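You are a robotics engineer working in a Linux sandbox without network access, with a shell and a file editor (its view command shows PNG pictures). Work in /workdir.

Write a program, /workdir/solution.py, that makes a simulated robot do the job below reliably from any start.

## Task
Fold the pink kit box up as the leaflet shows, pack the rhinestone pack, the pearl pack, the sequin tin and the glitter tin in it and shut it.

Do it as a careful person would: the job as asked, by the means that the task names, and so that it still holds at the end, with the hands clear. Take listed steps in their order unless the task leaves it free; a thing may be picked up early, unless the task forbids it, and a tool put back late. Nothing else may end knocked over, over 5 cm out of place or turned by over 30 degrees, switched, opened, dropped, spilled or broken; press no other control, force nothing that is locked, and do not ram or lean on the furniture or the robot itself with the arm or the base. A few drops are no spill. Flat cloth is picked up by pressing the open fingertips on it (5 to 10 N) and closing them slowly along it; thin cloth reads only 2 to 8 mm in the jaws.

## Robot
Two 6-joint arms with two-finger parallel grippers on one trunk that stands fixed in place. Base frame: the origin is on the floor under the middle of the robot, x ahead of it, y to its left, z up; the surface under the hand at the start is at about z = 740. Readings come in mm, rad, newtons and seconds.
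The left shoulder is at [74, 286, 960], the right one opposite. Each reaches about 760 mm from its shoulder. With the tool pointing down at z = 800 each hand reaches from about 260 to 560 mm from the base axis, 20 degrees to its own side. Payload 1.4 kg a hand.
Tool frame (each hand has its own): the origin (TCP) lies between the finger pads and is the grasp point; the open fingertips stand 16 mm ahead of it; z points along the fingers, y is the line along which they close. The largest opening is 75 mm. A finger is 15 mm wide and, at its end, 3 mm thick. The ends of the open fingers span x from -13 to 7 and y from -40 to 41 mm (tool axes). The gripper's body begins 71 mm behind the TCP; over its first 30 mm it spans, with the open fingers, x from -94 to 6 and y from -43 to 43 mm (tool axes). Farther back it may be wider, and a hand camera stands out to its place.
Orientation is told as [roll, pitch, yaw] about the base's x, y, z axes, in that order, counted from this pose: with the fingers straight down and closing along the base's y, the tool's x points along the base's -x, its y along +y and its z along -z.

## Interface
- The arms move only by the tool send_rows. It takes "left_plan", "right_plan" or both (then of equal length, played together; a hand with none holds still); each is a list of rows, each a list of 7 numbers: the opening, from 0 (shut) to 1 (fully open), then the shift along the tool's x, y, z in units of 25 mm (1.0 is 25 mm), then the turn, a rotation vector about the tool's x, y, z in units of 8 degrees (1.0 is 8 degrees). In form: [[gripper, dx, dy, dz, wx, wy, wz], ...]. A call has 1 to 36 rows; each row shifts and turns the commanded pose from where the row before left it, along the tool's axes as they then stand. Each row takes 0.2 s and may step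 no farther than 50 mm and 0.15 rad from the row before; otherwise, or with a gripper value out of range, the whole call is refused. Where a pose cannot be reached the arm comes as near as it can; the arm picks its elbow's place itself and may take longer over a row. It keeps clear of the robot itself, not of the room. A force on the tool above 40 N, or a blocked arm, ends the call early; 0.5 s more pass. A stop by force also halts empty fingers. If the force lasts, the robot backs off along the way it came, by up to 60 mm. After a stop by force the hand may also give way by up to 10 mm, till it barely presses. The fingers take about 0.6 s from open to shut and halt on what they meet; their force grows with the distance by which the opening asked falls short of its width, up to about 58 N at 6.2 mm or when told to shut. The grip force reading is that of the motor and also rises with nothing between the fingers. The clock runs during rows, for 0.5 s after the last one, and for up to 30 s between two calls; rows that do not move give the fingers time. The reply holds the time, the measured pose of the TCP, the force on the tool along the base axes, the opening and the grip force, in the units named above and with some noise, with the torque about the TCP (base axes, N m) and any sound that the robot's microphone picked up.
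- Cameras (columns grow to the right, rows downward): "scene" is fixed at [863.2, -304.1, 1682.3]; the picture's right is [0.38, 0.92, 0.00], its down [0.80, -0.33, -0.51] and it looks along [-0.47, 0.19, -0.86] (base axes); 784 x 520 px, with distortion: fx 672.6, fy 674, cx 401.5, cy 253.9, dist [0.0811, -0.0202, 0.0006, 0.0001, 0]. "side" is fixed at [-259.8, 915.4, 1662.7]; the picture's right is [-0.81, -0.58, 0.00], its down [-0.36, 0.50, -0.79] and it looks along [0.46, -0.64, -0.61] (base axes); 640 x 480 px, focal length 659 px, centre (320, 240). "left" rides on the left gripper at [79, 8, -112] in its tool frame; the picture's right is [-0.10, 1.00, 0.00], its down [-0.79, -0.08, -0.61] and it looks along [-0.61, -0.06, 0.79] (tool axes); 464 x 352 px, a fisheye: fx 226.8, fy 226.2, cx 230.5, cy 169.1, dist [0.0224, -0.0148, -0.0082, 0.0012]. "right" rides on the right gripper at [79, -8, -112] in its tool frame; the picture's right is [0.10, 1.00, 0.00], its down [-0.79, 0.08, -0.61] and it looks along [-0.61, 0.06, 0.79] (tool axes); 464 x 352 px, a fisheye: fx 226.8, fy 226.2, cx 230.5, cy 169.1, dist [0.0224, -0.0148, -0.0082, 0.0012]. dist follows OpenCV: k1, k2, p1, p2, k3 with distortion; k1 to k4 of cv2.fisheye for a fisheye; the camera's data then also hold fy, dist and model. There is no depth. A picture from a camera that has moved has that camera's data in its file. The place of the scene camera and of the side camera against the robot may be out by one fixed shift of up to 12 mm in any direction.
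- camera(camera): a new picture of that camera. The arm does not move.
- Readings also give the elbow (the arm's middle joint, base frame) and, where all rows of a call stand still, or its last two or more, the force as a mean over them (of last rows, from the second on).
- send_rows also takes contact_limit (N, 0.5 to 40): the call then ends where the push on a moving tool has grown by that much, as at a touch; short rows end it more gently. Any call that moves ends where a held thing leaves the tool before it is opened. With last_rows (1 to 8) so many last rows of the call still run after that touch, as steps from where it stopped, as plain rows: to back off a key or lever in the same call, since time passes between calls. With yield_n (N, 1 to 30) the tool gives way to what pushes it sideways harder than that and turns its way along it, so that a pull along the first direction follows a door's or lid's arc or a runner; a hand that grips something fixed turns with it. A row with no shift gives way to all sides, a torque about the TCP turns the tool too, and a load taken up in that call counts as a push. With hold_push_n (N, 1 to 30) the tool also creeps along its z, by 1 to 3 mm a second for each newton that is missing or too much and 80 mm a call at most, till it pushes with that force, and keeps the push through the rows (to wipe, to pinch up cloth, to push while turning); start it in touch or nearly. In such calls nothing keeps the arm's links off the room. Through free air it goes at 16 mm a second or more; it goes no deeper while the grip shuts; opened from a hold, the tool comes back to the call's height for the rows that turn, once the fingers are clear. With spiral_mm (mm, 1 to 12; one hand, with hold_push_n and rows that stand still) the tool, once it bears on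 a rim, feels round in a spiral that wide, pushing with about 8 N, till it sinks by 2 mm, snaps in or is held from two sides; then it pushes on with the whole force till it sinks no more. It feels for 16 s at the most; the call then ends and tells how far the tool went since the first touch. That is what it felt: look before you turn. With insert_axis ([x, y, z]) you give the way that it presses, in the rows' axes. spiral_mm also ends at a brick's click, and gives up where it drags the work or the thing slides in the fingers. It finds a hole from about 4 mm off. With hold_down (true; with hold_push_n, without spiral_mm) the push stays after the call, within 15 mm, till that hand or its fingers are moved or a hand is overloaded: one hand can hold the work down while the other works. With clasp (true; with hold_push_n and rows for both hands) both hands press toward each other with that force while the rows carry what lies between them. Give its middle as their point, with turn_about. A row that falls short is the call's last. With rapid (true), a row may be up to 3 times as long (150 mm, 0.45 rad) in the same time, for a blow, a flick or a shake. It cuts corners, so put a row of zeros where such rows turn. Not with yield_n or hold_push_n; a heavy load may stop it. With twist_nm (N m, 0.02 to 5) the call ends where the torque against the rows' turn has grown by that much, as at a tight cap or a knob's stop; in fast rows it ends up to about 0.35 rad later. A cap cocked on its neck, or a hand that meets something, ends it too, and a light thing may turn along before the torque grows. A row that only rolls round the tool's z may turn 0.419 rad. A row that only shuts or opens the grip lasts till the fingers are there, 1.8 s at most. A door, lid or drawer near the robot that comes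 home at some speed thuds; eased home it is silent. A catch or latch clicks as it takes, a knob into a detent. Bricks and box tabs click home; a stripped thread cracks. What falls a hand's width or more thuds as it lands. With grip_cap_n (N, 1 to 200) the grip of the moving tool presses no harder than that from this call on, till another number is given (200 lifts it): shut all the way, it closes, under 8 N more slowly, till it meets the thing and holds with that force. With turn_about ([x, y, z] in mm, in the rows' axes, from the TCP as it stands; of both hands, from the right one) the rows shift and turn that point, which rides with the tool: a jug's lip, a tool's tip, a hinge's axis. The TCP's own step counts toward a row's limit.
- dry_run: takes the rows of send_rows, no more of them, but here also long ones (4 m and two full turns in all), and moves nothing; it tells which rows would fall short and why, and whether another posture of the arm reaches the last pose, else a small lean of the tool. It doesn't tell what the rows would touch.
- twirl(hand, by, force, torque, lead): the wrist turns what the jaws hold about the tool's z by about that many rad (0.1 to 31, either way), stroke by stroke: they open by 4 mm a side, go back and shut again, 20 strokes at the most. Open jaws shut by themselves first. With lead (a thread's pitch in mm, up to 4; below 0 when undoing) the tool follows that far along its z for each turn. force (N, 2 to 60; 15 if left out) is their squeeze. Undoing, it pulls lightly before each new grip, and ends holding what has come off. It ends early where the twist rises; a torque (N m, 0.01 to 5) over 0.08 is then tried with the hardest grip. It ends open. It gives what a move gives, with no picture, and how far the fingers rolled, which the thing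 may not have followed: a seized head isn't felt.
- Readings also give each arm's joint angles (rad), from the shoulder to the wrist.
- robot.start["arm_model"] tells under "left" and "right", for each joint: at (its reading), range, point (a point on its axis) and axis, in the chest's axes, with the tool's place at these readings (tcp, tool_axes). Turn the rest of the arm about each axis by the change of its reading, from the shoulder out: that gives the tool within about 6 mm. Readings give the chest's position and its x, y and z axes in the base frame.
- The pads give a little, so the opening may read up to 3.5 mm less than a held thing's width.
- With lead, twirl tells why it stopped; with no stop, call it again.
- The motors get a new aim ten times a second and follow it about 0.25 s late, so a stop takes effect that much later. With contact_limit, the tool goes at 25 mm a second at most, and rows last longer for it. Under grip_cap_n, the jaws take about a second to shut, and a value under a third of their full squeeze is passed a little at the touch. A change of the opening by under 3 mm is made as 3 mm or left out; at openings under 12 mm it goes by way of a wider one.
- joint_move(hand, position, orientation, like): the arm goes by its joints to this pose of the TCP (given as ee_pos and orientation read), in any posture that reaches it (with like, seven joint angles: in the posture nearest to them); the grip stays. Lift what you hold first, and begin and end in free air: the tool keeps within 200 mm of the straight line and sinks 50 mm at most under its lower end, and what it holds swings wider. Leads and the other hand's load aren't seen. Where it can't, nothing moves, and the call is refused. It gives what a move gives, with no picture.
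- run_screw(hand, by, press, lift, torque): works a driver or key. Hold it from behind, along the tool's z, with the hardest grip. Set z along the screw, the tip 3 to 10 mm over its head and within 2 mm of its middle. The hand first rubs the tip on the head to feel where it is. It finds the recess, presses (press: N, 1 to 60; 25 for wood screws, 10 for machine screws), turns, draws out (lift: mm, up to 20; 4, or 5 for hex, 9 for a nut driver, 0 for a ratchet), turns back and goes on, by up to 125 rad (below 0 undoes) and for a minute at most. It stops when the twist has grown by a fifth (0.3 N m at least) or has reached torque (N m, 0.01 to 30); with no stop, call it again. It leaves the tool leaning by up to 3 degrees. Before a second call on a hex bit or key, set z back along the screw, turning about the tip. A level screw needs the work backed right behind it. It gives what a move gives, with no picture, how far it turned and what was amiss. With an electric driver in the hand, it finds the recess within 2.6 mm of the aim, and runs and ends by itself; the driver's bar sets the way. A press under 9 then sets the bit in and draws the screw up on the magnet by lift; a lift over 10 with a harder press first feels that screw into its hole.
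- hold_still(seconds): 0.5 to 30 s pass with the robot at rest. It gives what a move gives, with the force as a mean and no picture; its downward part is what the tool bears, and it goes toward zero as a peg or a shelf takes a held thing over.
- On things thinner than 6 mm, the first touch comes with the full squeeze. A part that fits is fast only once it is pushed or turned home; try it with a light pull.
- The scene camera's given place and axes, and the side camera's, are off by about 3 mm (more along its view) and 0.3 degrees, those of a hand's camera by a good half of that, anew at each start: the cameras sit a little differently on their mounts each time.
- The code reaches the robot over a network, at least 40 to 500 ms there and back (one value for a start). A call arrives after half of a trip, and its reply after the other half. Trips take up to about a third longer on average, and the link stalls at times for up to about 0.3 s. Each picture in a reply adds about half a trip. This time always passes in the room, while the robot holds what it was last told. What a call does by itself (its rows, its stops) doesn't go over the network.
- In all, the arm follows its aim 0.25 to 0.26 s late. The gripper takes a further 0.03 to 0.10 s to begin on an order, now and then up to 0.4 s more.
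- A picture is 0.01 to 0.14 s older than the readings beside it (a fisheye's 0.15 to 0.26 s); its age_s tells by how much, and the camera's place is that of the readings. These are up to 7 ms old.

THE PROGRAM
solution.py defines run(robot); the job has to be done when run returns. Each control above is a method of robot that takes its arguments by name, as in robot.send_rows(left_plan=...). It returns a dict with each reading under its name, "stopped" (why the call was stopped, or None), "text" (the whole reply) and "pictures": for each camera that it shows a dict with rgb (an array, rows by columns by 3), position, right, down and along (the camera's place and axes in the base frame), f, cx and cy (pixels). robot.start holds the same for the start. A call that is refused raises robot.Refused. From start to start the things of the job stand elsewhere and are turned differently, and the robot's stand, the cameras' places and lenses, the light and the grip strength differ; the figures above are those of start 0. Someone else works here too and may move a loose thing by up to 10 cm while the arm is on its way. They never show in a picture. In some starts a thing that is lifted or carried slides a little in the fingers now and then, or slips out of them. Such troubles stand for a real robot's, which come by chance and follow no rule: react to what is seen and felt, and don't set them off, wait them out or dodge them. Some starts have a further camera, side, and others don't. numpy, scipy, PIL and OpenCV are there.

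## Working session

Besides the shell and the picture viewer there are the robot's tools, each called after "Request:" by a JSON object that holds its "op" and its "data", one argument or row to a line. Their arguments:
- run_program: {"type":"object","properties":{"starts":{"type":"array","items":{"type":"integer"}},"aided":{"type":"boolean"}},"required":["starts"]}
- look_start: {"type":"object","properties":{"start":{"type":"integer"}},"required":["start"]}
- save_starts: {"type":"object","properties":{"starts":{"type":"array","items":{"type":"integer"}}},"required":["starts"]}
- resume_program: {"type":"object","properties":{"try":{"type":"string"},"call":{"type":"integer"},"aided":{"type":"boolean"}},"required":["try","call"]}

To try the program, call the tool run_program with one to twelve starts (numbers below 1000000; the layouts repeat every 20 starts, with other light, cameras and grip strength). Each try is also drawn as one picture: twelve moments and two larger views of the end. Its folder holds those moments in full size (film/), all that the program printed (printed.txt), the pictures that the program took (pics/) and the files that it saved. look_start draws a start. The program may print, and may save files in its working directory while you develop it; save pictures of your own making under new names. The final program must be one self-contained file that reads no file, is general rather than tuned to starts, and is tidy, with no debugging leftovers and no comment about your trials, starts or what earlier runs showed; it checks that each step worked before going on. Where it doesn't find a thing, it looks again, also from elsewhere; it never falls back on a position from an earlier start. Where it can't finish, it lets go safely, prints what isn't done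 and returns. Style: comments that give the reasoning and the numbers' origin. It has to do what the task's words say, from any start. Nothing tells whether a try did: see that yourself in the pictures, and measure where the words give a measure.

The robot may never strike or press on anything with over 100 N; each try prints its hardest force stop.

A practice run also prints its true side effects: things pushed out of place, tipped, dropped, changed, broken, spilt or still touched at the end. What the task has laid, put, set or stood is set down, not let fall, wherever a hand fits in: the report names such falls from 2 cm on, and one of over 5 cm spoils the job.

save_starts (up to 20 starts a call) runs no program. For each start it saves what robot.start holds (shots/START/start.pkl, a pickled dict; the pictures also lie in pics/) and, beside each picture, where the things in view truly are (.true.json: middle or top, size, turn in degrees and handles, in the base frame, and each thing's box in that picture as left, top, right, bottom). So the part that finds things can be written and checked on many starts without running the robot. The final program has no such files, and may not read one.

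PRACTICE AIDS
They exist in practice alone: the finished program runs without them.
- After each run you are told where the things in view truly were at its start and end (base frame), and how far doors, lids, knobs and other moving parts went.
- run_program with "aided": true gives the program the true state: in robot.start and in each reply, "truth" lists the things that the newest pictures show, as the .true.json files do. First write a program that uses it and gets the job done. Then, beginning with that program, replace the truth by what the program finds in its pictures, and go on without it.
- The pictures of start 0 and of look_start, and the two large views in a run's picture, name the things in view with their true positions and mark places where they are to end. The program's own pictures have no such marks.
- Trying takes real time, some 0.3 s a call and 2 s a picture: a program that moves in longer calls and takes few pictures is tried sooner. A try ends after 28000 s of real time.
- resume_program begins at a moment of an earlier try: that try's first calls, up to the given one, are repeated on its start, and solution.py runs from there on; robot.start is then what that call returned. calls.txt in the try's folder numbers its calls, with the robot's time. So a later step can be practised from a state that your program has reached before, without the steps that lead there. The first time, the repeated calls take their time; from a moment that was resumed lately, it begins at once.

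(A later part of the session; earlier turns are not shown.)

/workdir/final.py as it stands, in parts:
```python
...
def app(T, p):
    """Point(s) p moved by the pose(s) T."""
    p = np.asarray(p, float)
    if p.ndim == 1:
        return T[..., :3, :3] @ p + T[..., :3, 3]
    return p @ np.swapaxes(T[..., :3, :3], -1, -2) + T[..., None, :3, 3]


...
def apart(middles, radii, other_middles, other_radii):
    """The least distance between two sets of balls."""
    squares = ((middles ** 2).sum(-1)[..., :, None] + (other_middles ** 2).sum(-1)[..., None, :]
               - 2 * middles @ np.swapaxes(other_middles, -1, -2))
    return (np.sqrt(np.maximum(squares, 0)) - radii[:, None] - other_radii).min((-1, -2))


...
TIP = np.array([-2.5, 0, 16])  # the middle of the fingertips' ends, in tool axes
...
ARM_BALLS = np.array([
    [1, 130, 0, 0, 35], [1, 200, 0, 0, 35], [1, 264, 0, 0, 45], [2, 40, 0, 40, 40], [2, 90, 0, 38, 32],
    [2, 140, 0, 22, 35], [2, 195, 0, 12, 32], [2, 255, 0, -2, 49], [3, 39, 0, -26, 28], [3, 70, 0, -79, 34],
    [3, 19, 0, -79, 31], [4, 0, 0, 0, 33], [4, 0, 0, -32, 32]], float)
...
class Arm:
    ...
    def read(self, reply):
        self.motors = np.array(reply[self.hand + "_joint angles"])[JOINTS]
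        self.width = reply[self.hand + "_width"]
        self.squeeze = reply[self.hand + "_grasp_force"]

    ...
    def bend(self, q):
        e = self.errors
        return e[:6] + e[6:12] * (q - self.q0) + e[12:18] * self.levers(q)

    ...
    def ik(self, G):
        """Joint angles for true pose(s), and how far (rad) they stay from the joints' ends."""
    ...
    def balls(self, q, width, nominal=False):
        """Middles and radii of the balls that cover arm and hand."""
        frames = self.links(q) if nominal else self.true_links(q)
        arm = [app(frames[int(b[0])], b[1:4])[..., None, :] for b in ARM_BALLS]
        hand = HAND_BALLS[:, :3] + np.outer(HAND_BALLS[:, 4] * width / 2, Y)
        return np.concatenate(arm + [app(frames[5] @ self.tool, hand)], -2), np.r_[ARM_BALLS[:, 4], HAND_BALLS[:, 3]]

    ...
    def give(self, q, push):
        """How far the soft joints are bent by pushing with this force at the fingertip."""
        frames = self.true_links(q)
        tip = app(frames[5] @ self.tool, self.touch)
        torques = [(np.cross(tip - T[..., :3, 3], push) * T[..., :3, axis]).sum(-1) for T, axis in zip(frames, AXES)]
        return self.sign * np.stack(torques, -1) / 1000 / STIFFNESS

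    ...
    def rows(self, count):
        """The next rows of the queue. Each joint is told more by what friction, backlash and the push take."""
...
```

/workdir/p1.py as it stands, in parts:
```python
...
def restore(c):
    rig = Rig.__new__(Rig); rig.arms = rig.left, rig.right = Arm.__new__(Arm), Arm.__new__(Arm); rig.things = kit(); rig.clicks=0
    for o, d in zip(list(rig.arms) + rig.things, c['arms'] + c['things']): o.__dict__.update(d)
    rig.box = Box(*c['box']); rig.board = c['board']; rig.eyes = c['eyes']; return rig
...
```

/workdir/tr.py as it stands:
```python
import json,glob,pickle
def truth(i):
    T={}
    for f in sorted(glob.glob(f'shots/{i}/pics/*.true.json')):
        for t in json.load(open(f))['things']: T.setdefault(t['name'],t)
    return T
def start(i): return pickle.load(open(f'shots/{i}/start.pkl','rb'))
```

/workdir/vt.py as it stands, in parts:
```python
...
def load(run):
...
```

```bash
cd /workdir && ls runs | tail -12; for s in 47; do echo == $s; cut -c1-190 runs/060_start$s/log.txt | tail -75; done; cat q4.py q2.py p1.py
```

```text
052_start26
053_start33
054_start33
055_start33
056_start33
057_start33
058_start33
059_start33
060_start40
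060_start42
060_start47
060_start53
== 47
[738 1690s]  pinch llw l y-10 f-1 r0 t32: 79>152 g 0,0,0,0
[746 1698s] L63 inspect (404,88,-0) e(0,1,-0) llw=87/88
[746 1698s] MARK the right lid wing true: fw90 wt80 iw99 lf60 ls89 lfe90 lbe96 llw88 rs89 rfe90 rbe95
[749 1706s] L64 bring (404,87,-0) e(-0,0,-0)
[749 1706s] drag to (378,66,0)
[758 1724s] L65 drag (378,66,-0) e(0,-0,-0)
[767 1740s] L66 inspect (378,66,-0) e(0,-1,-0) rlw=2/0
[775 1760s]  pinch rlw l y25 f-1 r0 t17: 2>28 g 0,4,12,11,9,7,0
[784 1774s] L67 inspect (379,67,-0) e(1,0,-0) rlw=6/5
[792 1795s]  pinch rlw l y-5 f1 r24 t30: 6>32 g 0,6,10,9,8,0,0
[800 1802s] L68 inspect (378,66,-0) e(0,1,-0) rlw=7/6
[812 1842s]  pinch rlw l y25 f-1 r0 t17: 7>35 g 0,0,0,5,8,13,11,9,7,4,4
[821 1856s] L69 inspect (378,66,-0) e(1,0,-0) rlw=14/15
[832 1888s]  pinch rlw l y-5 f1 r24 t30: 14>55 g 0,9,10,7,4,5,5,3,8,7
[840 1895s] L70 inspect (374,65,0) e(0,0,0) rlw=23/25
[857 1937s]  pinch rlw l y-5 f1 r24 t36: 23>103 g 0,9,9,3,8,7,9,6,6,5,14,12,11,10,10,10
[865 1944s] L71 inspect (369,63,1) e(-0,1,0) rlw=39/42
[870 1970s]  pinch rlw l y10 f1 r12 t32: 39>150 g 0,0,0,0
[878 1976s] L72 inspect (369,62,1) e(1,1,0) rlw=84/85
[882 2002s]  pinch rlw l y10 f1 r0 t32: 84>152 g 0,0,0
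[890 2009s] L73 inspect (369,62,1) e(1,1,0) rlw=91/93
[890 2009s] MARK packing the rhinestone pack true: fw90 wt80 iw99 lf60 ls90 lfe90 lbe95 llw88 rs89 rfe90 rbe95 rlw93
[893 2017s] L74 find_th (368,62,1) e(0,0,0)
[893 2017s] find rhine find_t [ 283. -283.  758.] e[-1.  0. -0.] -5
[893 2017s]  plan pack: r 2 42
[896 2024s] find rhine pick [ 285. -282.  758.] e[ 1.  2. -0.] -0
[905 2046s] L75 pack (369,61,1) e(1,-0,0)
[905 2046s] find rhine pack [335.  33. 761.] e[ 0. -0. -0.] 1
[905 2046s] MARK packing the pearl pack true: fw90 wt80 iw99 lf60 ls90 lfe90 lbe95 llw88 rs89 rfe90 rbe95 rlw93
[908 2052s] L76 find_th (368,62,1) e(0,0,0)
[908 2052s] find pearl find_t [ 361. -295.  758.] e[-0. -0. -0.] -1
[908 2052s]  plan pack: r 4 42
[911 2059s] find pearl pick [ 363. -296.  758.] e[ 2. -1. -0.] 0
[920 2077s] L77 pack (369,61,2) e(1,-0,1)
[920 2077s] find pearl pack [330. 103. 761.] e[-2.  2. -0.] 4
[920 2077s] MARK packing the sequin tin true: fw90 wt80 iw99 lf60 ls90 lfe90 lbe95 llw88 rs89 rfe90 rbe95 rlw93
[923 2084s] L78 find_th (368,62,1) e(0,0,0)
[923 2084s] find sequi find_t [ 461. -179.  758.] e[-1.  0. -0.] -73
[923 2084s]  plan pack: r 5 45
[926 2091s] find sequi pick [ 463. -178.  758.] e[ 1.  1. -0.] -77
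[935 2113s] L79 pack (368,61,1) e(0,-0,0)
[935 2113s] find sequi pack [398.  31. 761.] e[-0.  2. -0.] -48
[935 2113s] MARK packing the glitter tin true: fw90 wt80 iw99 lf60 ls90 lfe90 lbe95 llw88 rs89 rfe90 rbe95 rlw93
[938 2120s] L80 find_th (368,62,1) e(0,0,0)
[938 2120s] find glitt find_t [ 328. -402.  754.] e[-5. -8. -4.] -39
[938 2120s]  plan pack: r 14 45
[941 2127s] find glitt pick [ 335. -404.  750.] e[  2. -10.  -8.] -21
[951 2150s] L81 pack (368,61,1) e(0,-0,0)
[951 2150s] find glitt pack [397.  88. 761.] e[1. 2. 0.] -16
[951 2150s] MARK shutting the lid true: fw90 wt80 iw99 lf60 ls90 lfe90 lbe95 llw88 rs89 rfe90 rbe95 rlw93
[954 2157s] L82 shut (368,61,1) e(0,-0,0) bw=0/0 lid=1/-0
[954 2157s]  plan shut: l 4 1 -20
[964 2184s] L83 bring_l (371,54,1) e(-1,-0,0)
[973 2209s] L84 tuck (371,56,1) e(-1,1,-0) lid=58/58 lf=61/60
[978 2224s] LAG [ 1. 10.  1.] [-1.  7. 26.] tuck<shut<run 
[986 2247s] L85 shut (371,59,0) e(-0,2,-1) bw=52/52 lid=55/54 (lf 86/29) (lbe 97/89)
[991 2258s] L86 shut (371,57,0) e(-0,0,-1) bw=49/-1 lid=58/54 (lf 86/29)
[991 2258s]  plan shut: l 4 1 -20
[998 2278s] L87 bring_l (371,59,1) e(0,3,0)
[1001 2293s] STOP stopped in row 4 (left hand): the force on the tool passed its limit at 44 N (the readings are from after the stop); the commanded pose is now the measured one @ bring_lid_
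[1003 2295s] letting go: stopped in row 4 (left hand): the force on the tool passed its limit at 44 N (the readings are from after the stop); the commanded pose is now the measured one
[1008 2304s] L88 shut (370,55,1) e(-1,1,-0) bw=49/52 lid=58/54 (lf 86/29)
[1013 2314s] L89 shut (370,55,1) e(-1,0,-0) bw=49/-1 lid=58/54 (lf 86/29)
[1013 2314s]  plan shut: l 4 1 -20
[1020 2332s] L90 bring_l (371,56,1) e(-1,2,-0)
[1023 2347s] STOP stopped in row 4 (left hand): the force on the tool passed its limit at 41 N (the readings are from after the stop); the commanded pose is now the measured one @ bring_lid_
[1025 2349s] letting go: stopped in row 4 (left hand): the force on the tool passed its limit at 41 N (the readings are from after the stop); the commanded pose is now the measured one
[1030 2358s] L91 shut (370,55,1) e(-1,0,-0) bw=49/52 lid=58/54 (lf 86/29)
[1035 2368s] L92 shut (370,54,1) e(-1,0,-0) bw=49/-1 lid=57/54 (lf 86/29)
[1035 2368s]  plan shut: l 4 1 -20
[1042 2388s] L93 bring_l (371,56,1) e(-0,2,-0)
[1045 2402s] STOP stopped in row 4 (left hand): the force on the tool passed its limit at 42 N (the readings are from after the stop); the commanded pose is now the measured one @ bring_lid_
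[1047 2404s] letting go: stopped in row 4 (left hand): the force on the tool passed its limit at 42 N (the readings are from after the stop); the commanded pose is now the measured one
[1048 2407s] GAVE UP the lid does not stay shut
[1052 2414s] MARK end true: fw90 wt80 iw99 bw52 lid54 lf29 ls89 lfe90 lbe97 llw85 rs89 rfe90 rbe96 rlw88
exec(open('final.py').read())
import pickle,sys
# usage: run from to crease ck : tips in the crease's frame
R=pickle.load(open(f'runs/{sys.argv[1]}/rows.pkl','rb'))
def looks(run):
    f=open(f'runs/{run}/looks.pkl','rb')
    while True:
        try: yield pickle.load(f)
        except EOFError: return
B=[(l['call'],l['after']) for l in looks(sys.argv[1]) if l['kind']=='look']
for c,ctl,who,t,A in R:
    if int(sys.argv[2])<=c<=int(sys.argv[3]):
        F=Box(*[b for k,b in B if k<=c][-1]).crease(sys.argv[4])
        s=f'{c} {ctl[:4]} {who[1][:6]}<{who[2][:5]} '
        for a,h in zip(A,'LR'):
            if a['pose'][2,3]<960 and np.linalg.norm(a['pose'][:2,3]-F[:2,3])<330:
                P=inv(F)@a['pose'];G=inv(F)@a['goal']
                tip=app(P,TIP);g=app(G,TIP)
                s+=f"{h} tip{tip.round().astype(int)} lag{(tip-g).round().astype(int)} tilt{np.degrees(np.arctan2(P[0,2],-P[2,2])):.0f}/{np.degrees(np.arctan2(G[0,2],-G[2,2])):.0f} w{a['w']:.0f} g{a['g']:.0f} p{(F[:3,:3].T@a['push']).round().astype(int)} f{(F[:3,:3].T@a['f']).round().astype(int)} "
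        print(s.replace('  ',' ').replace('[ ','[').replace('  ',' '))
exec(open('final.py').read())
import pickle,sys
R=pickle.load(open(f'runs/{sys.argv[1]}/rows.pkl','rb'))
for c,ctl,who,t,A in R:
    if int(sys.argv[2])<=c<=int(sys.argv[3]):
        s=f'{c} {ctl[:4]} {who[1][:6]}<{who[2][:6]} '
        for a,h in zip(A,'LR'):
            if a['pose'][2,3]<900:
                tip=app(a['pose'],TIP);g=app(a['goal'],TIP)
                s+=f"{h} tip{tip.round()} lag{(tip-g).round()} lean{np.degrees(np.arccos(-a['pose'][2,2])):.0f} yh{heading(a['pose'][:3,1]):.0f} w{a['w']:.1f} g{a['g']:.0f} p{a['push'].round()} "
        print(s)
exec(open('lk.py').read())
import pickle
def restore(c):
    rig = Rig.__new__(Rig); rig.arms = rig.left, rig.right = Arm.__new__(Arm), Arm.__new__(Arm); rig.things = kit(); rig.clicks=0
    for o, d in zip(list(rig.arms) + rig.things, c['arms'] + c['things']): o.__dict__.update(d)
    rig.box = Box(*c['box']); rig.board = c['board']; rig.eyes = c['eyes']; return rig
def plan_press(rig, box, way, y=0):
    arm, helper = way.arm, way.holder.arm
    F = box.crease("front wall")
    G = jaws_at(F, y, *way.choice, 0, 0, -3.5, 22)[None]
    held = way._replace(score=0, poses=G, q=arm.ik(G)[0], width=10)
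    points = app(box.T, [(u, -82, 56) for u in (-68, -55, -42, 42, 55, 68)])
    R, turn, by = leans(helper, points.mean(0), np.arange(-120, 121, 30), [0, 12, 24, 36, 48])
    i, j = grid(np.arange(len(R)), np.arange(len(points)))
    G = np.stack([standing(R[i], points[j] + z * Z) for z in (40, 10, 0)], 1)
    ways = rig.ways(helper, G, (0.15 * by + (by / 20) ** 2 + 0.01 * abs(turn))[i], 0, [box], [by[i], turn[i], j], push=25)
    return rig.pairs([held], ways)
if __name__=='__main__':
  for f in ['050_start31/ck_452','050_start26/ck_544','050_start33/ck_448','049_start1/ck_522','050_start24/ck_475']:
    rig=restore(pickle.load(open(f'runs/{f}.pkl','rb')))
    site=choose_site(rig,lambda b:plan_roll(rig,b))[1]
    if site is not None: rig.box=Box(site,rig.box.angles)
    way=plan_roll(rig,rig.box);box=rig.box.folded(LOCKED|dict.fromkeys(SIDES+EARS[2:],89.5))
    for y in (0,-30,30):
        p=plan_press(rig,box,way,y)
        print(f,way.arm.hand,way.choice,y,[(round(x.score),x.holder.choice,rig.mutual(x.arm,x.q[0],10,x.holder.q[-1],0).round()) for x in p])
```

```bash
cd /workdir && for s in 53 42; do echo == $s; cut -c1-190 runs/060_start$s/log.txt | awk '!s[$0]++' | head -70 | tail -42; done
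```

```text
== 53
[221 356s] LAG [-17.   1.  12.] [-0. -0.  0.] release<let_go<recovering 
[221 356s] letting go: no clear way for the left arm to [492. 124. 844.]
[222 358s] LAG [-17.   1.  12.] [-0. -0.  0.] release<let_go<recovering 
[222 358s] letting go: no clear way for the left arm to [492. 124. 844.]
[223 360s] LAG [-17.   1.  12.] [-0. -0.  0.] release<let_go<recovering 
[223 360s] letting go: no clear way for the left arm to [492. 124. 844.]
[224 362s] LAG [-18.   1.  12.] [-0. -0.  0.] release<let_go<recovering 
[224 362s] letting go: no clear way for the left arm to [492. 124. 844.]
[225 364s] LAG [-17.   1.  13.] [-0. -0.  0.] release<let_go<recovering 
[225 364s] letting go: no clear way for the left arm to [492. 124. 844.]
[226 366s] LAG [-17.   1.  13.] [-0. -0.  0.] release<let_go<recovering 
[226 366s] letting go: no clear way for the left arm to [492. 124. 844.]
[227 368s] LAG [-17.   1.  13.] [-0. -0.  0.] release<let_go<recovering 
[227 368s] letting go: no clear way for the left arm to [492. 124. 844.]
[228 370s] LAG [-17.   1.  12.] [-0. -0.  0.] release<let_go<recovering 
[228 370s] letting go: no clear way for the left arm to [492. 124. 844.]
[229 372s] LAG [-17.   1.  12.] [-0. -0.  0.] release<let_go<recovering 
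[229 372s] letting go: no clear way for the left arm to [492. 124. 844.]
[230 374s] LAG [-17.   1.  12.] [-0. -0.  0.] release<let_go<recovering 
[230 374s] letting go: no clear way for the left arm to [492. 124. 844.]
[231 376s] LAG [-17.   1.  12.] [-0. -0.  0.] release<let_go<recovering 
[231 376s] letting go: no clear way for the left arm to [492. 124. 844.]
[232 378s] LAG [-17.   1.  12.] [-0. -0.  0.] release<let_go<recovering 
[232 378s] letting go: no clear way for the left arm to [492. 124. 844.]
[233 380s] LAG [-17.   1.  12.] [-0. -0.  0.] release<let_go<recovering 
[233 380s] letting go: no clear way for the left arm to [492. 124. 844.]
[234 382s] LAG [-17.   1.  12.] [-0. -0.  0.] release<let_go<recovering 
[234 382s] letting go: no clear way for the left arm to [492. 124. 844.]
[235 384s] LAG [-16.   1.  12.] [-0. -0.  0.] release<let_go<recovering 
[235 384s] letting go: no clear way for the left arm to [492. 124. 844.]
[236 386s] LAG [-16.   1.  12.] [-0. -0.  0.] release<let_go<recovering 
[236 386s] letting go: no clear way for the left arm to [492. 124. 844.]
[237 388s] LAG [-16.   1.  12.] [-0. -0.  0.] release<let_go<recovering 
[237 388s] letting go: no clear way for the left arm to [492. 124. 844.]
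[238 390s] LAG [-17.   0.  12.] [-0. -0.  0.] release<let_go<recovering 
[238 390s] letting go: no clear way for the left arm to [492. 124. 844.]
[239 392s] LAG [-17.   0.  12.] [-0. -0.  0.] release<let_go<recovering 
[239 392s] letting go: no clear way for the left arm to [492. 124. 844.]
[240 394s] LAG [-17.   0.  12.] [-0. -0.  0.] release<let_go<recovering 
[240 394s] GAVE UP the left side does not stay up
[241 395s] LAG [-17.   0.  12.] [-0. -0.  0.] release<let_go<run 
[243 395s] MARK end true: ls53
== 42
[272 458s]  pinch rs l y55 f1 r0 t17: 0>26 g 0,1,13,12,10,8,6,6
[280 465s] L37 inspect (389,101,0) e(-0,-0,0) rs=9/9
[289 491s]  pinch rs l y55 f1 r12 t24: 9>41 g 0,10,9,6,7,3,5,4
[297 497s] L38 inspect (389,101,0) e(0,-0,0) rs=23/19
[311 530s]  pinch rs l y55 f1 r12 t24: 23>82 g 0,4,9,8,8,9,8,7,6,12,11,14,14
[319 536s] L39 inspect (384,100,1) e(0,-0,1) rs=26/26
[334 562s] STOP stopped in row 3 (left hand): the held thing left the tool; the commanded pose is now the measured one @ lift<fold<fold_<raise_flap
[337 567s]  pinch rs l y0 f1 r0 t36: 26>78 g 0,4,6,7,6,9,6,4,7,4,2,13,8,7,2,1,2
[345 572s] L40 inspect (373,100,-0) e(-0,-0,1) rs=40/40
[350 596s]  pinch rs l y0 f1 r0 t32: 40>137 g 0,0,3,4
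[358 602s] L41 inspect (372,100,-1) e(-1,-0,0) rs=71/73
[362 627s]  pinch rs l y0 f1 r0 t32: 71>156 g 0,5,5
[370 633s] L42 inspect (370,100,-1) e(-0,-0,0) rs=83/85
[370 633s] MARK the ears true: ls82 rs85
[370 633s]  plan fold_ear: l 19 9 22
[376 666s] LAG [-24.  63.  22.] [-3. -2. -6.] fold_ear<fold_ears<run 
[385 689s] L43 fold_ea (371,98,-1) e(0,-0,0) ls=83/83 lbe=10/10
[385 689s]  plan fold_ear: l 16 0 22
[400 752s] L44 fold_ea (371,98,-1) e(-1,-0,0) ls=80/79 lbe=97/96
[400 752s]  plan fold_ear: l 9 3 22
[415 806s] L45 fold_ea (370,98,-1) e(-0,-0,0) rs=78/79 rbe=92/93
[415 806s]  plan fold_ear: r 13 3 22
[429 866s] L46 fold_ea (371,99,-0) e(0,0,1) ls=78/78 lfe=92/90
[429 866s]  plan fold_ear: r 13 2 22
[444 921s] L47 fold_ea (371,99,-0) e(0,-1,1) rs=80/80 rfe=90/89
[444 921s] MARK the front wall true: ls78 lfe90 lbe96 rs80 rfe89 rbe93
[444 921s]  plan raise_front: r 0 -1 0 left side
[462 975s] L48 look_at (367,98,0) e(0,-0,0) fw=51/50 wt=10/10 iw=4/5 ls=85/84 rs=78/79
[462 975s] MARK the inner wall true: fw50 wt10 iw5 ls84 lfe90 lbe96 rs79 rfe89 rbe93
[462 975s]  plan __init__: r 7 -1 0 right side
[473 1010s] STOP stopped in row 4 (right hand): the held thing left the tool; the commanded pose is now the measured one @ move<over<lock_front<run
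[478 1014s] letting go: row 1 (row 1: the arm would meet the other arm; short by 4.0 mm and 0.0 rad)
[486 1030s] L49 look_at (367,98,0) e(-42,315,7) TILT8 fw=51/51 wt=10/50 iw=4/54 ls=85/-1 rs=78/-1
[486 1030s] letting go: the box is not seen
[491 1034s] L50 look_at (367,98,0) e(-42,315,7) TILT8 fw=51/51 wt=10/50 iw=4/54 ls=85/-1 rs=78/-1
[491 1034s] letting go: the box is not seen
[496 1038s] L51 look_at (367,98,0) e(-42,315,7) TILT8 fw=51/51 wt=10/50 iw=4/54 ls=85/-1 rs=78/-1
[496 1038s] letting go: the box is not seen
[501 1042s] L52 look_at (367,98,0) e(-42,315,7) TILT8 fw=51/51 wt=10/50 iw=4/54 ls=85/-1 rs=78/-1
[501 1042s] letting go: the box is not seen
[506 1045s] L53 look_at (367,98,0) e(-42,315,7) TILT8 fw=51/51 wt=10/50 iw=4/54 ls=85/-1 rs=78/-1
[506 1045s] letting go: the box is not seen
```

```bash
cd /workdir && tail -12 runs/049_start1/log.txt | cut -c1-200; ls runs/049_start1 | head -30; tail -25 runs/049_start1/calls.txt | cut -c1-260; grep -il click runs/04[4-9]*/*.txt runs/060*/*.txt
```

```text
[968 2069s] MARK shutting the lid true: fw90 wt82 iw98 lf63 ls89 lfe90 lbe95 llw92 rs89 rfe90 rbe94 rlw91
[971 2074s] L87 shut (370,95,11) e(0,1,-0) bw=0/0 lid=0/-0 lf=78/63
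[973 2074s] L88 bring (370,95,11) e(1,1,-0) (lf 78/63)
[973 2074s] drag to (407,58,0)
[981 2091s] L89 drag (403,61,-0) e(0,-0,-0)
[981 2091s]  plan shut: l 7 1 -20
[992 2118s] L90 bring_l (404,53,-0) e(-0,-0,1) (lf 78/63)
[1001 2142s] L91 tuck (405,54,-1) e(-0,2,0) lid=54/54 lf=63/62
[1014 2178s] L92 shut (404,61,-0) e(0,4,-0) bw=91/89 lid=91/-1 lf=66/86 (lbe 97/90)
[1019 2186s] L93 shut (403,59,-1) e(-1,2,-1) bw=89/89 lid=92/94 lf=74/-1
[1019 2186s] ALL DONE
[1022 2193s] MARK end true: fw90 wt82 iw98 bw89 lid94 lf86 ls90 lfe90 lbe90 llw91 rs90 rfe90 rbe90 rlw90
calls.txt
ck_1022.pkl
ck_115.pkl
ck_401.pkl
ck_484.pkl
ck_522.pkl
ck_568.pkl
ck_646.pkl
ck_812.pkl
ck_902.pkl
ck_917.pkl
ck_932.pkl
ck_947.pkl
ck_968.pkl
film
film.png
log.txt
looks.pkl
pics
printed.txt
rows.pkl
solution.py
998 2141.8 s hold_still
999 2141.9 s camera
1000 2142.2 s camera
1001 2142.4 s camera
1002 2148.5 s send_rows
1003 2150.2 s send_rows
1004 2151.8 s send_rows
1005 2153.5 s send_rows
1006 2155.2 s send_rows
1007 2157.2 s send_rows
1008 2159.3 s send_rows
1009 2167.9 s hold_still
1010 2172.2 s send_rows
1011 2174.9 s send_rows
1012 2177.9 s send_rows
1013 2178.1 s camera
1014 2178.3 s camera
1015 2184.4 s send_rows
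1016 2185.5 s hold_still
1017 2185.7 s camera
1018 2185.9 s camera
1019 2186.1 s camera
1020 2192.8 s send_rows
1021 2192.9 s camera
1022 2193.2 s camera
runs/060_start40/log.txt
runs/060_start47/log.txt
```

```bash
cd /workdir && python3 q4.py 060_start47 964 984 "front wall" | cut -c1-260; echo; tail -3 runs/049_start1/calls.txt | cut -c1-100; grep -n "tuck\|shut" runs/049_start1/log.txt | cut -c1-160
```

```text
965 send bring_<shut R tip[3 -5 45] lag[4 -5 -7] tilt-34/-35 w10 g4 p[0 0 -15] f[1 0 14] 
966 send bring_<shut L tip[-146 10 137] lag[5 3 68] tilt41/43 w0 g42 p[0 0 0] f[-2 0 2] R tip[4 -5 45] lag[5 -5 -7] tilt-34/-35 w10 g4 p[0 0 -15] f[1 -2 16] 
967 send bring_<shut L tip[-151 9 67] lag[0 2 -1] tilt43/43 w74 g0 p[0 0 0] f[-1 -1 -2] R tip[4 -5 45] lag[5 -5 -8] tilt-34/-35 w10 g4 p[0 0 -15] f[0 -2 16] 
968 send bring_<shut L tip[-151 9 67] lag[0 2 -1] tilt43/43 w74 g0 p[0 0 0] f[-3 -1 -1] R tip[89 1 122] lag[0 1 0] tilt-35/-35 w0 g46 p[0 0 0] f[0 0 -2] 
969 send tuck<shut L tip[-150 9 65] lag[-1 2 -2] tilt39/40 w75 g0 p[0 0 -2] f[0 3 -2] R tip[89 1 122] lag[0 1 0] tilt-35/-35 w0 g46 p[0 0 0] f[-2 0 -1] 
970 hold view<view_ L tip[-149 9 65] lag[0 2 -2] tilt39/40 w75 g0 p[0 0 -2] f[-1 0 0] R tip[89 1 122] lag[0 1 0] tilt-35/-35 w0 g46 p[0 0 0] f[-1 0 -1] 
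974 send tuck<shut L tip[-150 9 63] lag[-3 2 -4] tilt38/39 w74 g0 p[0 0 -2] f[-2 0 0] R tip[-29 1 116] lag[-4 1 4] tilt-36/-35 w0 g46 p[-4 0 0] f[5 1 2] 
975 send tuck<shut L tip[-149 9 58] lag[-3 2 -6] tilt33/34 w75 g0 p[0 0 -4] f[-2 2 2] R tip[-22 -1 100] lag[-3 -1 3] tilt-36/-35 w0 g46 p[-4 0 0] f[3 1 2] 
976 send tuck<shut L tip[-150 8 55] lag[-6 1 -6] tilt27/29 w74 g0 p[0 0 -4] f[-3 0 3] R tip[-19 -1 86] lag[-4 -1 5] tilt-36/-35 w0 g46 p[-4 0 0] f[4 0 3] 
977 send tuck<shut L tip[-150 8 56] lag[-8 1 -3] tilt24/25 w74 g0 p[0 0 -4] f[-7 -3 11] R tip[-20 -1 85] lag[-6 -1 16] tilt-38/-35 w0 g46 p[-4 0 0] f[6 0 8] 
978 send tuck<shut L tip[-151 8 59] lag[-10 1 1] tilt20/22 w74 g0 p[0 0 -4] f[-9 -3 13] R tip[-20 -1 84] lag[-7 -1 26] tilt-39/-35 w0 g46 p[-4 0 0] f[8 -2 12] 
979 send tuck<shut L tip[-146 4 52] lag[-5 -3 -6] tilt20/22 w75 g0 p[0 0 -4] f[-1 0 3] R tip[36 -3 74] lag[-1 -3 1] tilt-36/-35 w0 g46 p[0 0 0] f[-1 5 -1] 
980 send tuck<shut L tip[-146 3 50] lag[-8 -4 0] tilt9/10 w74 g0 p[0 0 -12] f[-6 -4 19] R tip[37 -3 74] lag[-1 -3 0] tilt-36/-35 w0 g46 p[0 0 0] f[0 3 -2] 
981 hold tuck<shut L tip[-146 3 50] lag[-8 -4 0] tilt9/10 w74 g0 p[0 0 -12] f[-5 -2 18] R tip[37 -3 75] lag[0 -3 1] tilt-36/-35 w0 g46 p[0 0 0] f[-1 2 -2] 
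982 send tuck<shut L tip[-232 10 161] lag[1 2 1] tilt10/10 w75 g0 p[0 0 0] f[1 2 -2] R tip[38 -4 74] lag[0 -4 1] tilt-36/-35 w0 g46 p[0 0 0] f[-1 2 0] 
983 send travel<park R tip[38 -4 74] lag[0 -4 1] tilt-36/-35 w0 g46 p[0 0 0] f[-1 1 0] 
984 send travel<park 

1020 2192.8 s send_rows
1021 2192.9 s camera
1022 2193.2 s camera
146:[968 2069s] MARK shutting the lid true: fw90 wt82 iw98 lf63 ls89 lfe90 lbe95 llw92 rs89 rfe90 rbe94 rlw91
147:[971 2074s] L87 shut (370,95,11) e(0,1,-0) bw=0/0 lid=0/-0 lf=78/63
151:[981 2091s]  plan shut: l 7 1 -20
153:[1001 2142s] L91 tuck (405,54,-1) e(-0,2,0) lid=54/54 lf=63/62
154:[1014 2178s] L92 shut (404,61,-0) e(0,4,-0) bw=91/89 lid=91/-1 lf=66/86 (lbe 97/90)
155:[1019 2186s] L93 shut (403,59,-1) e(-1,2,-1) bw=89/89 lid=92/94 lf=74/-1
```

```bash
cd /workdir && python3 q4.py 049_start1 1001 1011 "front wall" | cut -c1-260; echo; grep -n "tuck" runs/060_start40/log.txt | cut -c1-160 | head -4; python3 q4.py 060_start40 1376 1390 "front wall" | cut -c1-260 | grep -v view; grep -n heard runs/060_start4[07]/log.txt | cut -c1-150
```

```text
1002 send tuck<shut L tip[-154 6 69] lag[-6 -1 2] tilt38/39 w75 g0 p[0 0 -2] f[-2 0 0] R tip[-32 0 118] lag[-7 0 6] tilt-36/-35 w0 g41 p[-4 0 0] f[5 -3 1] 
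1003 send tuck<shut L tip[-155 5 63] lag[-9 -2 -2] tilt33/34 w75 g0 p[0 0 -4] f[-1 -1 1] R tip[-27 0 102] lag[-7 0 6] tilt-36/-35 w0 g40 p[-4 0 0] f[2 2 2] 
1004 send tuck<shut L tip[-154 4 60] lag[-10 -3 -2] tilt27/29 w75 g0 p[0 0 -4] f[-1 -1 1] R tip[-23 0 86] lag[-8 0 6] tilt-36/-35 w0 g40 p[-4 0 0] f[2 0 1] 
1005 send tuck<shut L tip[-154 3 57] lag[-11 -3 -2] tilt23/25 w75 g0 p[0 0 -4] f[-2 -3 2] R tip[-20 -1 73] lag[-6 -1 3] tilt-36/-35 w0 g41 p[-4 0 0] f[3 0 1] 
1006 send tuck<shut L tip[-154 3 53] lag[-12 -4 -4] tilt19/21 w75 g0 p[0 0 -4] f[-3 -2 4] R tip[-19 -3 60] lag[-7 -3 2] tilt-36/-35 w0 g41 p[-4 0 0] f[3 1 1] 
1007 send tuck<shut L tip[-154 3 53] lag[-12 -4 -4] tilt19/21 w75 g0 p[0 0 -4] f[-2 -2 2] R tip[34 -3 73] lag[-3 -3 0] tilt-35/-35 w0 g41 p[0 0 0] f[-1 3 -2] 
1008 send tuck<shut L tip[-153 -1 49] lag[-14 -8 -2] tilt8/10 w75 g0 p[0 0 -12] f[-3 0 12] R tip[34 -3 73] lag[-3 -3 0] tilt-35/-35 w0 g41 p[0 0 0] f[-1 3 -2] 
1009 hold tuck<shut L tip[-152 -2 48] lag[-13 -8 -2] tilt8/10 w75 g0 p[0 0 -12] f[-4 -1 13] R tip[34 -3 73] lag[-3 -3 0] tilt-35/-35 w0 g41 p[0 0 0] f[-2 2 0] 
1010 send tuck<shut L tip[-235 3 163] lag[-1 -3 2] tilt10/10 w75 g0 p[0 0 0] f[1 1 -2] R tip[34 -4 73] lag[-3 -4 0] tilt-35/-35 w0 g40 p[0 0 0] f[-1 2 0] 
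1011 send travel<park R tip[34 -4 73] lag[-3 -4 0] tilt-35/-35 w0 g41 p[0 0 0] f[-2 2 -1] 

175:[1377 2944s] L103 tuck (371,82,6) e(-0,2,-0) lid=56/55 lf=56/57
176:[1382 2960s] LAG [ 1. 16. -0.] [ 1.  8. 22.] tuck<shut<run 
189:[1429 3097s] LAG [29.  5. 24.] [ 1.  1. -2.] tuck<shut<run 
190:[1433 3099s] L110 tuck (379,63,-4) e(-1,3,2) lid=44/57 lf=51/-1 (bw 90/68) (lbe 96/120) (rbe 92/121)
1378 send tuck<shut L tip[-154 12 65] lag[-7 6 -2] tilt38/39 w74 g0 p[0 0 -2] f[-3 0 0] R tip[-30 4 118] lag[-5 4 6] tilt-36/-35 w0 g44 p[-4 0 0] f[6 -5 1] 
1379 send tuck<shut L tip[-152 13 62] lag[-8 6 -2] tilt32/34 w75 g0 p[0 0 -4] f[0 4 0] R tip[-24 2 102] lag[-5 2 6] tilt-36/-35 w0 g45 p[-4 0 0] f[3 -1 1] 
1380 send tuck<shut L tip[-155 8 55] lag[-13 2 -6] tilt26/29 w75 g0 p[0 0 -4] f[-2 -1 1] R tip[-21 1 85] lag[-6 1 4] tilt-36/-35 w0 g45 p[-4 0 0] f[2 1 1] 
1381 send tuck<shut L tip[-155 9 55] lag[-14 2 -5] tilt23/25 w74 g0 p[0 0 -4] f[-7 -3 9] R tip[-21 1 81] lag[-7 1 12] tilt-37/-35 w0 g45 p[-4 0 0] f[4 0 5] 
1382 send tuck<shut L tip[-157 9 57] lag[-16 2 0] tilt19/22 w74 g0 p[0 0 -4] f[-9 -4 11] R tip[-21 1 81] lag[-8 1 22] tilt-38/-35 w0 g45 p[-4 0 0] f[7 -3 9] 
1383 send tuck<shut L tip[-151 6 50] lag[-11 -1 -7] tilt19/22 w75 g0 p[0 0 -4] f[-1 0 2] R tip[36 -1 72] lag[-1 -1 -1] tilt-36/-35 w0 g45 p[0 0 0] f[-1 3 -2] 
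1384 send tuck<shut L tip[-153 5 49] lag[-15 -1 -1] tilt7/10 w74 g0 p[0 0 -12] f[-5 -3 19] R tip[36 -1 72] lag[-1 -1 -1] tilt-36/-35 w0 g45 p[0 0 0] f[-2 3 -2] 
1385 hold tuck<shut L tip[-152 5 50] lag[-14 -1 -1] tilt7/10 w74 g0 p[0 0 -12] f[-5 -1 18] R tip[36 -2 73] lag[-1 -2 -1] tilt-36/-35 w0 g44 p[0 0 0] f[-1 3 -2] 
1386 send tuck<shut L tip[-236 5 159] lag[-3 -1 -2] tilt10/10 w75 g0 p[0 0 0] f[1 0 -3] R tip[37 -1 73] lag[-1 -1 -1] tilt-36/-35 w0 g44 p[0 0 0] f[-2 2 0] 
1387 send travel<park R tip[37 -2 72] lag[0 -2 -1] tilt-36/-35 w0 g44 p[0 0 0] f[-2 1 -1] 
1388 send travel<park 
runs/060_start40/log.txt:55:[529 1244s] heard click, click
runs/060_start47/log.txt:58:[530 1258s] heard click, click
```

```bash
cd /workdir && cut -c1-200 runs/060_start53/log.txt | head -30; python3 - <<'E'
exec(open('p1.py').read().split("def plan_press")[0])
R=pickle.load(open('runs/060_start53/rows.pkl','rb'))
rig=restore(pickle.load(open('runs/060_start53/ck_115.pkl','rb')))
a=rig.left;print(a.limits.T)
for c,ctl,who,t,A in R:
    if 195<=c<=216:
        d=A[0];print(c,ctl[:5],who[1:3],d['motors'].round(2),(d['motors']+a.bend(d['motors'])).round(2)[3],app(d['pose'],TIP).round(),app(d['goal'],TIP).round(),d['w'],d['g'],np.round(d['f']),a.ik(d['pose'])[1].round(2))
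E
```

```text
[115 159s] cal  11 7 1 4 1 2 1 1 2 2 1 10 3 4 2 4 1 3 2 1 1 1 off [ -3. -14.] ['scene', 'side']
[115 159s] MARK the sides true: 
[123 169s] L23 inspect (479,71,-1) e(-0,0,-0) ls=0/-0
[133 197s]  pinch ls l y0 f-1 r0 t17: 0>26 g 0,0,0,13,12,10,8,6,6
[141 203s] L24 inspect (478,71,-1) e(0,0,-0) ls=7/7
[154 235s]  pinch ls l y0 f-1 r12 t24: 7>42 g 0,0,2,0,14,12,11,10,8,1,8,9
[162 241s] L25 inspect (479,71,-1) e(0,0,-0) ls=15/16
[173 271s]  pinch ls l y0 f-1 r12 t24: 15>47 g 0,0,3,13,11,9,6,9,6,6
[181 277s] L26 inspect (479,71,-1) e(0,0,-0) ls=21/22
[192 306s]  pinch ls l y0 f-1 r12 t24: 21>67 g 0,0,0,11,8,5,8,3,7,7
[200 312s] L27 inspect (479,71,-1) e(-0,0,-0) ls=26/27
[210 334s] LAG [-16.   1.  15.] [-5. -1.  0.] bend_over<fold<fold_ 
[211 340s] STOP stopped (left hand): the force on the tool passed its limit at 40 N (the readings are from after the stop); the commanded pose is now the measured one @ fold<fold_<raise_flap<raise_sid
[212 341s] STOP stopped in row 1 (left hand): the held thing left the tool; the commanded pose is now the measured one @ fold<fold_<raise_flap<raise_sides
[214 343s] letting go: stopped in row 1 (left hand): the held thing left the tool; the commanded pose is now the measured one
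[215 345s] letting go: no clear way for the left arm to [492. 124. 844.]
[216 347s] letting go: no clear way for the left arm to [492. 124. 844.]
[217 349s] letting go: no clear way for the left arm to [492. 124. 844.]
[218 351s] LAG [-17.   0.  12.] [-0. -0.  0.] release<let_go<recovering 
[218 351s] letting go: no clear way for the left arm to [492. 124. 844.]
[219 353s] LAG [-17.   0.  12.] [-0. -0.  0.] release<let_go<recovering 
[219 353s] letting go: no clear way for the left arm to [492. 124. 844.]
[220 354s] LAG [-17.   0.  12.] [-0. -0.  0.] release<let_go<recovering 
[220 354s] letting go: no clear way for the left arm to [492. 124. 844.]
[221 356s] LAG [-17.   1.  12.] [-0. -0.  0.] release<let_go<recovering 
[221 356s] letting go: no clear way for the left arm to [492. 124. 844.]
[222 358s] LAG [-17.   1.  12.] [-0. -0.  0.] release<let_go<recovering 
[222 358s] letting go: no clear way for the left arm to [492. 124. 844.]
[223 360s] LAG [-17.   1.  12.] [-0. -0.  0.] release<let_go<recovering 
[223 360s] letting go: no clear way for the left arm to [492. 124. 844.]
[[-2.58309 -1.53589  0.03491 -1.53589  0.03491 -2.05949]
 [ 3.01942  2.05949  3.05433  1.53589  3.10669  2.05949]]
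196 send_ ['hover', 'inspect'] [ 0.63  0.55  1.67  0.89  1.58 -0.98] 0.93 [383. 101. 826.] [385. 101. 827.] 75.1 0.1 [ 6. -2. -1.] 0.65
197 hold_ ['view', 'view_'] [ 0.63  0.55  1.67  0.89  1.58 -0.98] 0.93 [383. 101. 826.] [385. 101. 827.] 75.1 0.0 [ 2. -2.  0.] 0.64
201 send_ ['hover', 'fold'] [ 0.63  0.48  1.74  0.76  1.4  -0.97] 0.8 [377.  67. 828.] [380.  66. 829.] 75.1 0.0 [ 2. -1. -1.] 0.78
202 send_ ['lift', 'fold'] [ 0.63  0.66  1.82  0.53  1.4  -0.97] 0.57 [378.  65. 750.] [383.  66. 754.] 65.3 0.2 [-4.  0. 21.] 1.01
203 send_ ['lift', 'fold'] [ 0.62  0.66  1.82  0.52  1.4  -0.98] 0.56 [380.  65. 750.] [385.  66. 754.] 62.1 0.1 [-4. -1. 21.] 1.01
204 send_ ['lift', 'fold'] [ 0.62  0.66  1.81  0.53  1.4  -0.98] 0.57 [380.  66. 750.] [386.  66. 754.] 61.3 11.3 [-2. -1. 20.] 1.0
205 send_ ['lift', 'fold'] [ 0.6   0.72  1.71  0.66  1.35 -1.  ] 0.7 [381.  66. 752.] [387.  66. 756.] 60.5 6.9 [-2.  0. 21.] 0.88
206 send_ ['lift', 'fold'] [ 0.58  0.78  1.58  0.8   1.3  -1.03] 0.83 [382.  65. 755.] [389.  66. 759.] 56.2 4.2 [-3. -0. 21.] 0.74
207 send_ ['lift', 'fold'] [ 0.56  0.85  1.46  0.93  1.26 -1.05] 0.96 [384.  66. 757.] [391.  66. 761.] 54.3 5.5 [-4.  1. 21.] 0.61
208 send_ ['lift', 'fold'] [ 0.54  0.94  1.31  1.08  1.23 -1.08] 1.12 [384.  66. 759.] [393.  66. 763.] 51.3 6.5 [-4.  1. 21.] 0.45
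209 send_ ['lift', 'fold'] [ 0.52  1.03  1.17  1.22  1.2  -1.11] 1.25 [386.  66. 760.] [394.  66. 765.] 50.5 2.3 [-5.  0. 21.] 0.32
210 send_ ['bend_over', 'fold'] [ 0.5   1.09  1.    1.36  1.18 -1.13] 1.39 [395.  67. 773.] [410.  65. 758.] 18.9 16.0 [-5.  1. 26.] -0.03
211 hold_ ['fold', 'fold_'] [ 0.5   1.12  1.    1.34  1.18 -1.13] 1.38 [395.  65. 761.] [410.  65. 758.] 16.5 1.6 [ 2. -0.  0.] 0.02
212 send_ ['fold', 'fold_'] [ 0.5   1.12  1.    1.33  1.18 -1.13] 1.37 [397.  66. 761.] [380.  66. 829.] 16.5 2.4 [ 2. -2.  0.] 0.03
213 joint ['play', 'fold'] [ 0.5   1.12  1.    1.33  1.17 -1.13] 1.37 [396.  66. 761.] [397.  66. 761.] 16.5 2.9 [ 1. -0.  1.] 0.03
214 joint ['play', 'fold'] [ 0.5   1.12  1.    1.33  1.18 -1.13] 1.37 [397.  66. 761.] [397.  66. 761.] 16.5 2.7 [-1. -0.  0.] 0.03
215 send_ ['release', 'let_go'] [ 0.51  1.12  1.    1.35  1.17 -1.13] 1.39 [392.  65. 764.] [397.  66. 761.] 35.1 0.3 [ 4. -2.  1.] -0.02
216 send_ ['release', 'let_go'] [ 0.51  1.11  1.01  1.37  1.16 -1.12] 1.4 [386.  66. 768.] [397.  66. 761.] 52.9 0.1 [ 2. -1.  2.] -0.07
```

```bash
cd /workdir && python3 - <<'E'
exec(open('p1.py').read().split("def plan_press")[0])
R=pickle.load(open('runs/060_start42/rows.pkl','rb'))
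rig=restore(pickle.load(open('runs/060_start42/ck_462.pkl','rb')))
L,Rr=rig.arms
n=len(ARM_BALLS)+4
def nom(qa,qb):
    (a,r),(b,s)=L.balls(qa,20,nominal=True),Rr.balls(qb,20,nominal=True)
    D=np.linalg.norm(a[:n,None]-b[None,:n],axis=-1)-r[:n,None]-s[:n]
    return round(D.min()),np.unravel_index(D.argmin(),D.shape)
for c,ctl,who,t,A in R:
    if 466<=c<=481:
        qs=[a.ik(d['goal'])[0] for a,d in zip(rig.arms,A)]
        cs=[q+a.give(q,d['push']) for a,q,d in zip(rig.arms,qs,A)]
        print(c,ctl[:5],who[1:3],'meas',nom(A[0]['motors'],A[1]['motors']),'goal',nom(*qs),'cmd',nom(*cs),'L12',nom(qs[0]+L.give(qs[0],-12*Z),A[1]['motors']),'true',round(apart(*L.balls(A[0]['motors'],10),*Rr.balls(A[1]['motors'],A[1]['w']))),A[0]['push'].round(),A[1]['push'].round())
E
grep -l "meet the other" runs/0[45]*/log.txt runs/06*/log.txt; sed -n 1,200p mock2.py | head -80
```

```text
466 send_ ['travel', 'over'] meas (269, (np.int64(13), np.int64(13))) goal (267, (np.int64(13), np.int64(13))) cmd (277, (np.int64(13), np.int64(13))) L12 (278, (np.int64(13), np.int64(13))) true 193 [ -0.  -0. -12.] [0. 0. 0.]
467 send_ ['move', 'over'] meas (139, (np.int64(7), np.int64(9))) goal (138, (np.int64(7), np.int64(9))) cmd (137, (np.int64(7), np.int64(9))) L12 (139, (np.int64(7), np.int64(9))) true 84 [ -0.  -0. -12.] [-0.  1. -0.]
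468 send_ ['move', 'over'] meas (101, (np.int64(7), np.int64(9))) goal (98, (np.int64(7), np.int64(9))) cmd (94, (np.int64(7), np.int64(9))) L12 (102, (np.int64(7), np.int64(9))) true 63 [ -0.  -0. -12.] [-0.  2. -2.]
469 send_ ['move', 'over'] meas (76, (np.int64(7), np.int64(9))) goal (74, (np.int64(7), np.int64(9))) cmd (68, (np.int64(7), np.int64(9))) L12 (73, (np.int64(7), np.int64(9))) true 43 [ -0.  -0. -12.] [-0.  2. -4.]
470 send_ ['move', 'over'] meas (57, (np.int64(7), np.int64(9))) goal (57, (np.int64(7), np.int64(9))) cmd (53, (np.int64(7), np.int64(9))) L12 (53, (np.int64(7), np.int64(9))) true 37 [ -0.  -0. -12.] [-0.  1. -6.]
471 send_ ['move', 'over'] meas (31, (np.int64(12), np.int64(9))) goal (34, (np.int64(12), np.int64(9))) cmd (38, (np.int64(7), np.int64(9))) L12 (29, (np.int64(7), np.int64(9))) true 26 [ -0.  -0. -12.] [ 0. -0. -7.]
472 send_ ['move', 'over'] meas (20, (np.int64(13), np.int64(9))) goal (27, (np.int64(12), np.int64(9))) cmd (37, (np.int64(12), np.int64(9))) L12 (35, (np.int64(9), np.int64(9))) true 11 [ -0.  -0. -12.] [ 0. -0. -7.]
473 send_ ['move', 'over'] meas (25, (np.int64(13), np.int64(9))) goal (28, (np.int64(13), np.int64(9))) cmd (42, (np.int64(9), np.int64(9))) L12 (39, (np.int64(9), np.int64(9))) true 15 [ -0.  -0. -12.] [ 0. -0. -4.]
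474 joint ['play', 'move'] meas (26, (np.int64(13), np.int64(9))) goal (25, (np.int64(13), np.int64(9))) cmd (25, (np.int64(13), np.int64(9))) L12 (40, (np.int64(9), np.int64(9))) true 16 [0. 0. 0.] [0. 0. 0.]
475 joint ['play', 'move'] meas (25, (np.int64(13), np.int64(9))) goal (25, (np.int64(13), np.int64(9))) cmd (25, (np.int64(13), np.int64(9))) L12 (40, (np.int64(9), np.int64(9))) true 15 [0. 0. 0.] [0. 0. 0.]
476 send_ ['hold', 'move'] meas (24, (np.int64(13), np.int64(9))) goal (22, (np.int64(13), np.int64(9))) cmd (39, (np.int64(9), np.int64(9))) L12 (39, (np.int64(9), np.int64(9))) true 14 [ -0.  -0. -12.] [0. 0. 0.]
477 joint ['play', 'hold'] meas (25, (np.int64(13), np.int64(9))) goal (24, (np.int64(13), np.int64(9))) cmd (24, (np.int64(13), np.int64(9))) L12 (40, (np.int64(9), np.int64(9))) true 15 [0. 0. 0.] [0. 0. 0.]
478 joint ['play', 'hold'] meas (24, (np.int64(13), np.int64(9))) goal (24, (np.int64(13), np.int64(9))) cmd (24, (np.int64(13), np.int64(9))) L12 (39, (np.int64(9), np.int64(9))) true 14 [0. 0. 0.] [0. 0. 0.]
479 send_ ['release', 'let_go'] meas (51, (np.int64(13), np.int64(9))) goal (47, (np.int64(13), np.int64(9))) cmd (47, (np.int64(13), np.int64(9))) L12 (55, (np.int64(13), np.int64(9))) true 26 [0. 0. 0.] [0. 0. 0.]
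480 send_ ['release', 'let_go'] meas (60, (np.int64(13), np.int64(9))) goal (58, (np.int64(13), np.int64(9))) cmd (58, (np.int64(13), np.int64(9))) L12 (72, (np.int64(7), np.int64(9))) true 45 [0. 0. 0.] [0. 0. 0.]
481 send_ ['travel', 'park'] meas (501, (np.int64(2), np.int64(2))) goal (500, (np.int64(2), np.int64(2))) cmd (500, (np.int64(2), np.int64(2))) L12 (502, (np.int64(2), np.int64(2))) true 477 [0. 0. 0.] [0. 0. 0.]
runs/060_start42/log.txt
"""Kinematic dry run of src/: looks are no-ops, the arms follow perfectly.  usage: mock2.py starts [seed]"""
import sys,glob,os,time,io,contextlib,traceback
os.environ['OMP_NUM_THREADS']=os.environ['OPENBLAS_NUM_THREADS']='1'
exec(compile(''.join(open(f).read() for f in sorted(glob.glob('src/*.py'))),'final.py','exec'))
open('final.py','w').write(''.join(open(f).read() for f in sorted(glob.glob('src/*.py'))))
from tr import *
V=os.environ.get('V');seed=int(sys.argv[2]) if len(sys.argv)>2 else 0
class Robot:
    class Refused(Exception): pass
    def __init__(s,n): s.start=start(n);s.last=dict(s.start);s.t=0;s.pics=0;s.worst={}
    def reply(s): return s.last|dict(stopped=None,text='')
    def send_rows(s,**k):
        s.t+=.8
        for a in s.rig.arms:
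            if (p:=k.get(a.hand+'_plan')):
                assert 1<=len(p)<=36 and np.isfinite(p).all()
                s.last[a.hand+'_joint angles']=list(np.insert(a.sent[0]-a.backlash*a.way,2,0));s.last[a.hand+'_width']=75*p[-1][0] or 40*(sys._getframe(3).f_code.co_name=='pick');s.last[a.hand+'_grasp_force']=10;n=len(p)
                want=a.nominal(np.clip(a.sent[0]+(LAG-a.backlash)*a.way+a.give(*a.sent[:2]),a.limits[:,0]+.02,a.limits[:,1]-.02))
                if gap(a.command,want)[0]>2: note('CLIPPED',a.hand,np.round(gap(a.command,want),2),sys._getframe(3).f_code.co_name)
        s.t+=.2*n;L,R=s.rig.arms;c=s.rig.mutual(L,L.sent[0],L.sent[2],R.sent[0],R.sent[2])
        if c<8: note('CLOSE',round(c),sys._getframe(3).f_code.co_name)
        return s.reply()
    def hold_still(s,seconds): s.t+=seconds+.3;return s.reply()
def note(*x): print(*x)
def get_ready(rig):
    T=truth(N);b=T['pink kit box'];bd=T['teal project board'];rig.robot.rig=rig;rng=np.random.default_rng(seed*100+N)
    M=shift(np.r_[rng.uniform(-12,12,2),0]*(seed>0))
    rig.box=Box(M@pose(rot(Z,b['yaw']),b['centre'][:2]+[750.5]));rig.board=M@pose(rot(Z,(bd['yaw']+180)%180-90),bd['centre'][:2]+[750.5])
    for a in rig.arms: a.set_errors(ERROR_MEAN+ERROR_SPREAD*rng.normal(size=36)*.6*(seed>0))
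    for t in rig.things: t.T=M@pose(rot(Z,T[t.name]['yaw']),T[t.name]['centre'])
    rig.park(*rig.arms)
def view(rig,c): rig.robot.pics+=1;rig.robot.t+=.8*(c not in rig.eyes)+.4
def look(rig,views=(),*d,only=None): rig.fixed_views();return []
Rig.view,Rig.look=view,look;Thing.find=lambda *a:True
_drag,_bring,_fold,_near=drag,bring,Pinch.fold,plan_fetch
def plan_fetch(rig,box,thing):
    w=_near(rig,box,thing);print(f'fetch:{w.arm.hand[0]}{w.score:.0f}',end=' ');return w
_seat=Roll.seat
def seat(s): _seat(s);s.rig.clicks=2
Roll.seat=seat
def drag(rig,T): print('drag(%d,%d,%d)'%(*T[:2,3],heading(T[:3,0])),end=' ');_drag(rig,T)
def bring(rig,plan,*a,**k):
    w=_bring(rig,plan,*a,**k);f=sys._getframe(1).f_code.co_name
    if f!='raise_flap' or V: print(f'{f[:5]}:{w.arm.hand[0]}{w.score:.0f}'+(f'/{w.choice[0]:.0f}' if 'ear' in f else ''),end=' ')
    return w
def fold(p,*a): print(p.arm.hand[0]+'%.0f'%plan_pinch(p.rig,p.rig.box,p.name).score,end=' ');_fold(p,*a)
Pinch.fold=fold;STEPS=STEPS[:int(os.environ.get('U',99))];STEPS[0]=(STEPS[0][0],get_ready)
for N in (range(20) if sys.argv[1]=='all' else map(int,sys.argv[1].split(','))):
    r=Robot(N);out=io.StringIO();t0=time.time()
    try:
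        with contextlib.redirect_stdout(out): run(r)
    except Exception: print(''.join(traceback.format_exc().split('\n',3)[3:])[-1100:])
    L=[l.split('Done:')[0] if 'Done:' in l else l for l in out.getvalue().split('\n')];L=[l for i,l in enumerate(L) if l and l not in L[:i]]
    print(N,f'[{r.t:.0f}s {r.pics}p cpu {time.time()-t0:.0f}]','| '.join(L)[:int(os.environ.get('W',700))],flush=True)
```

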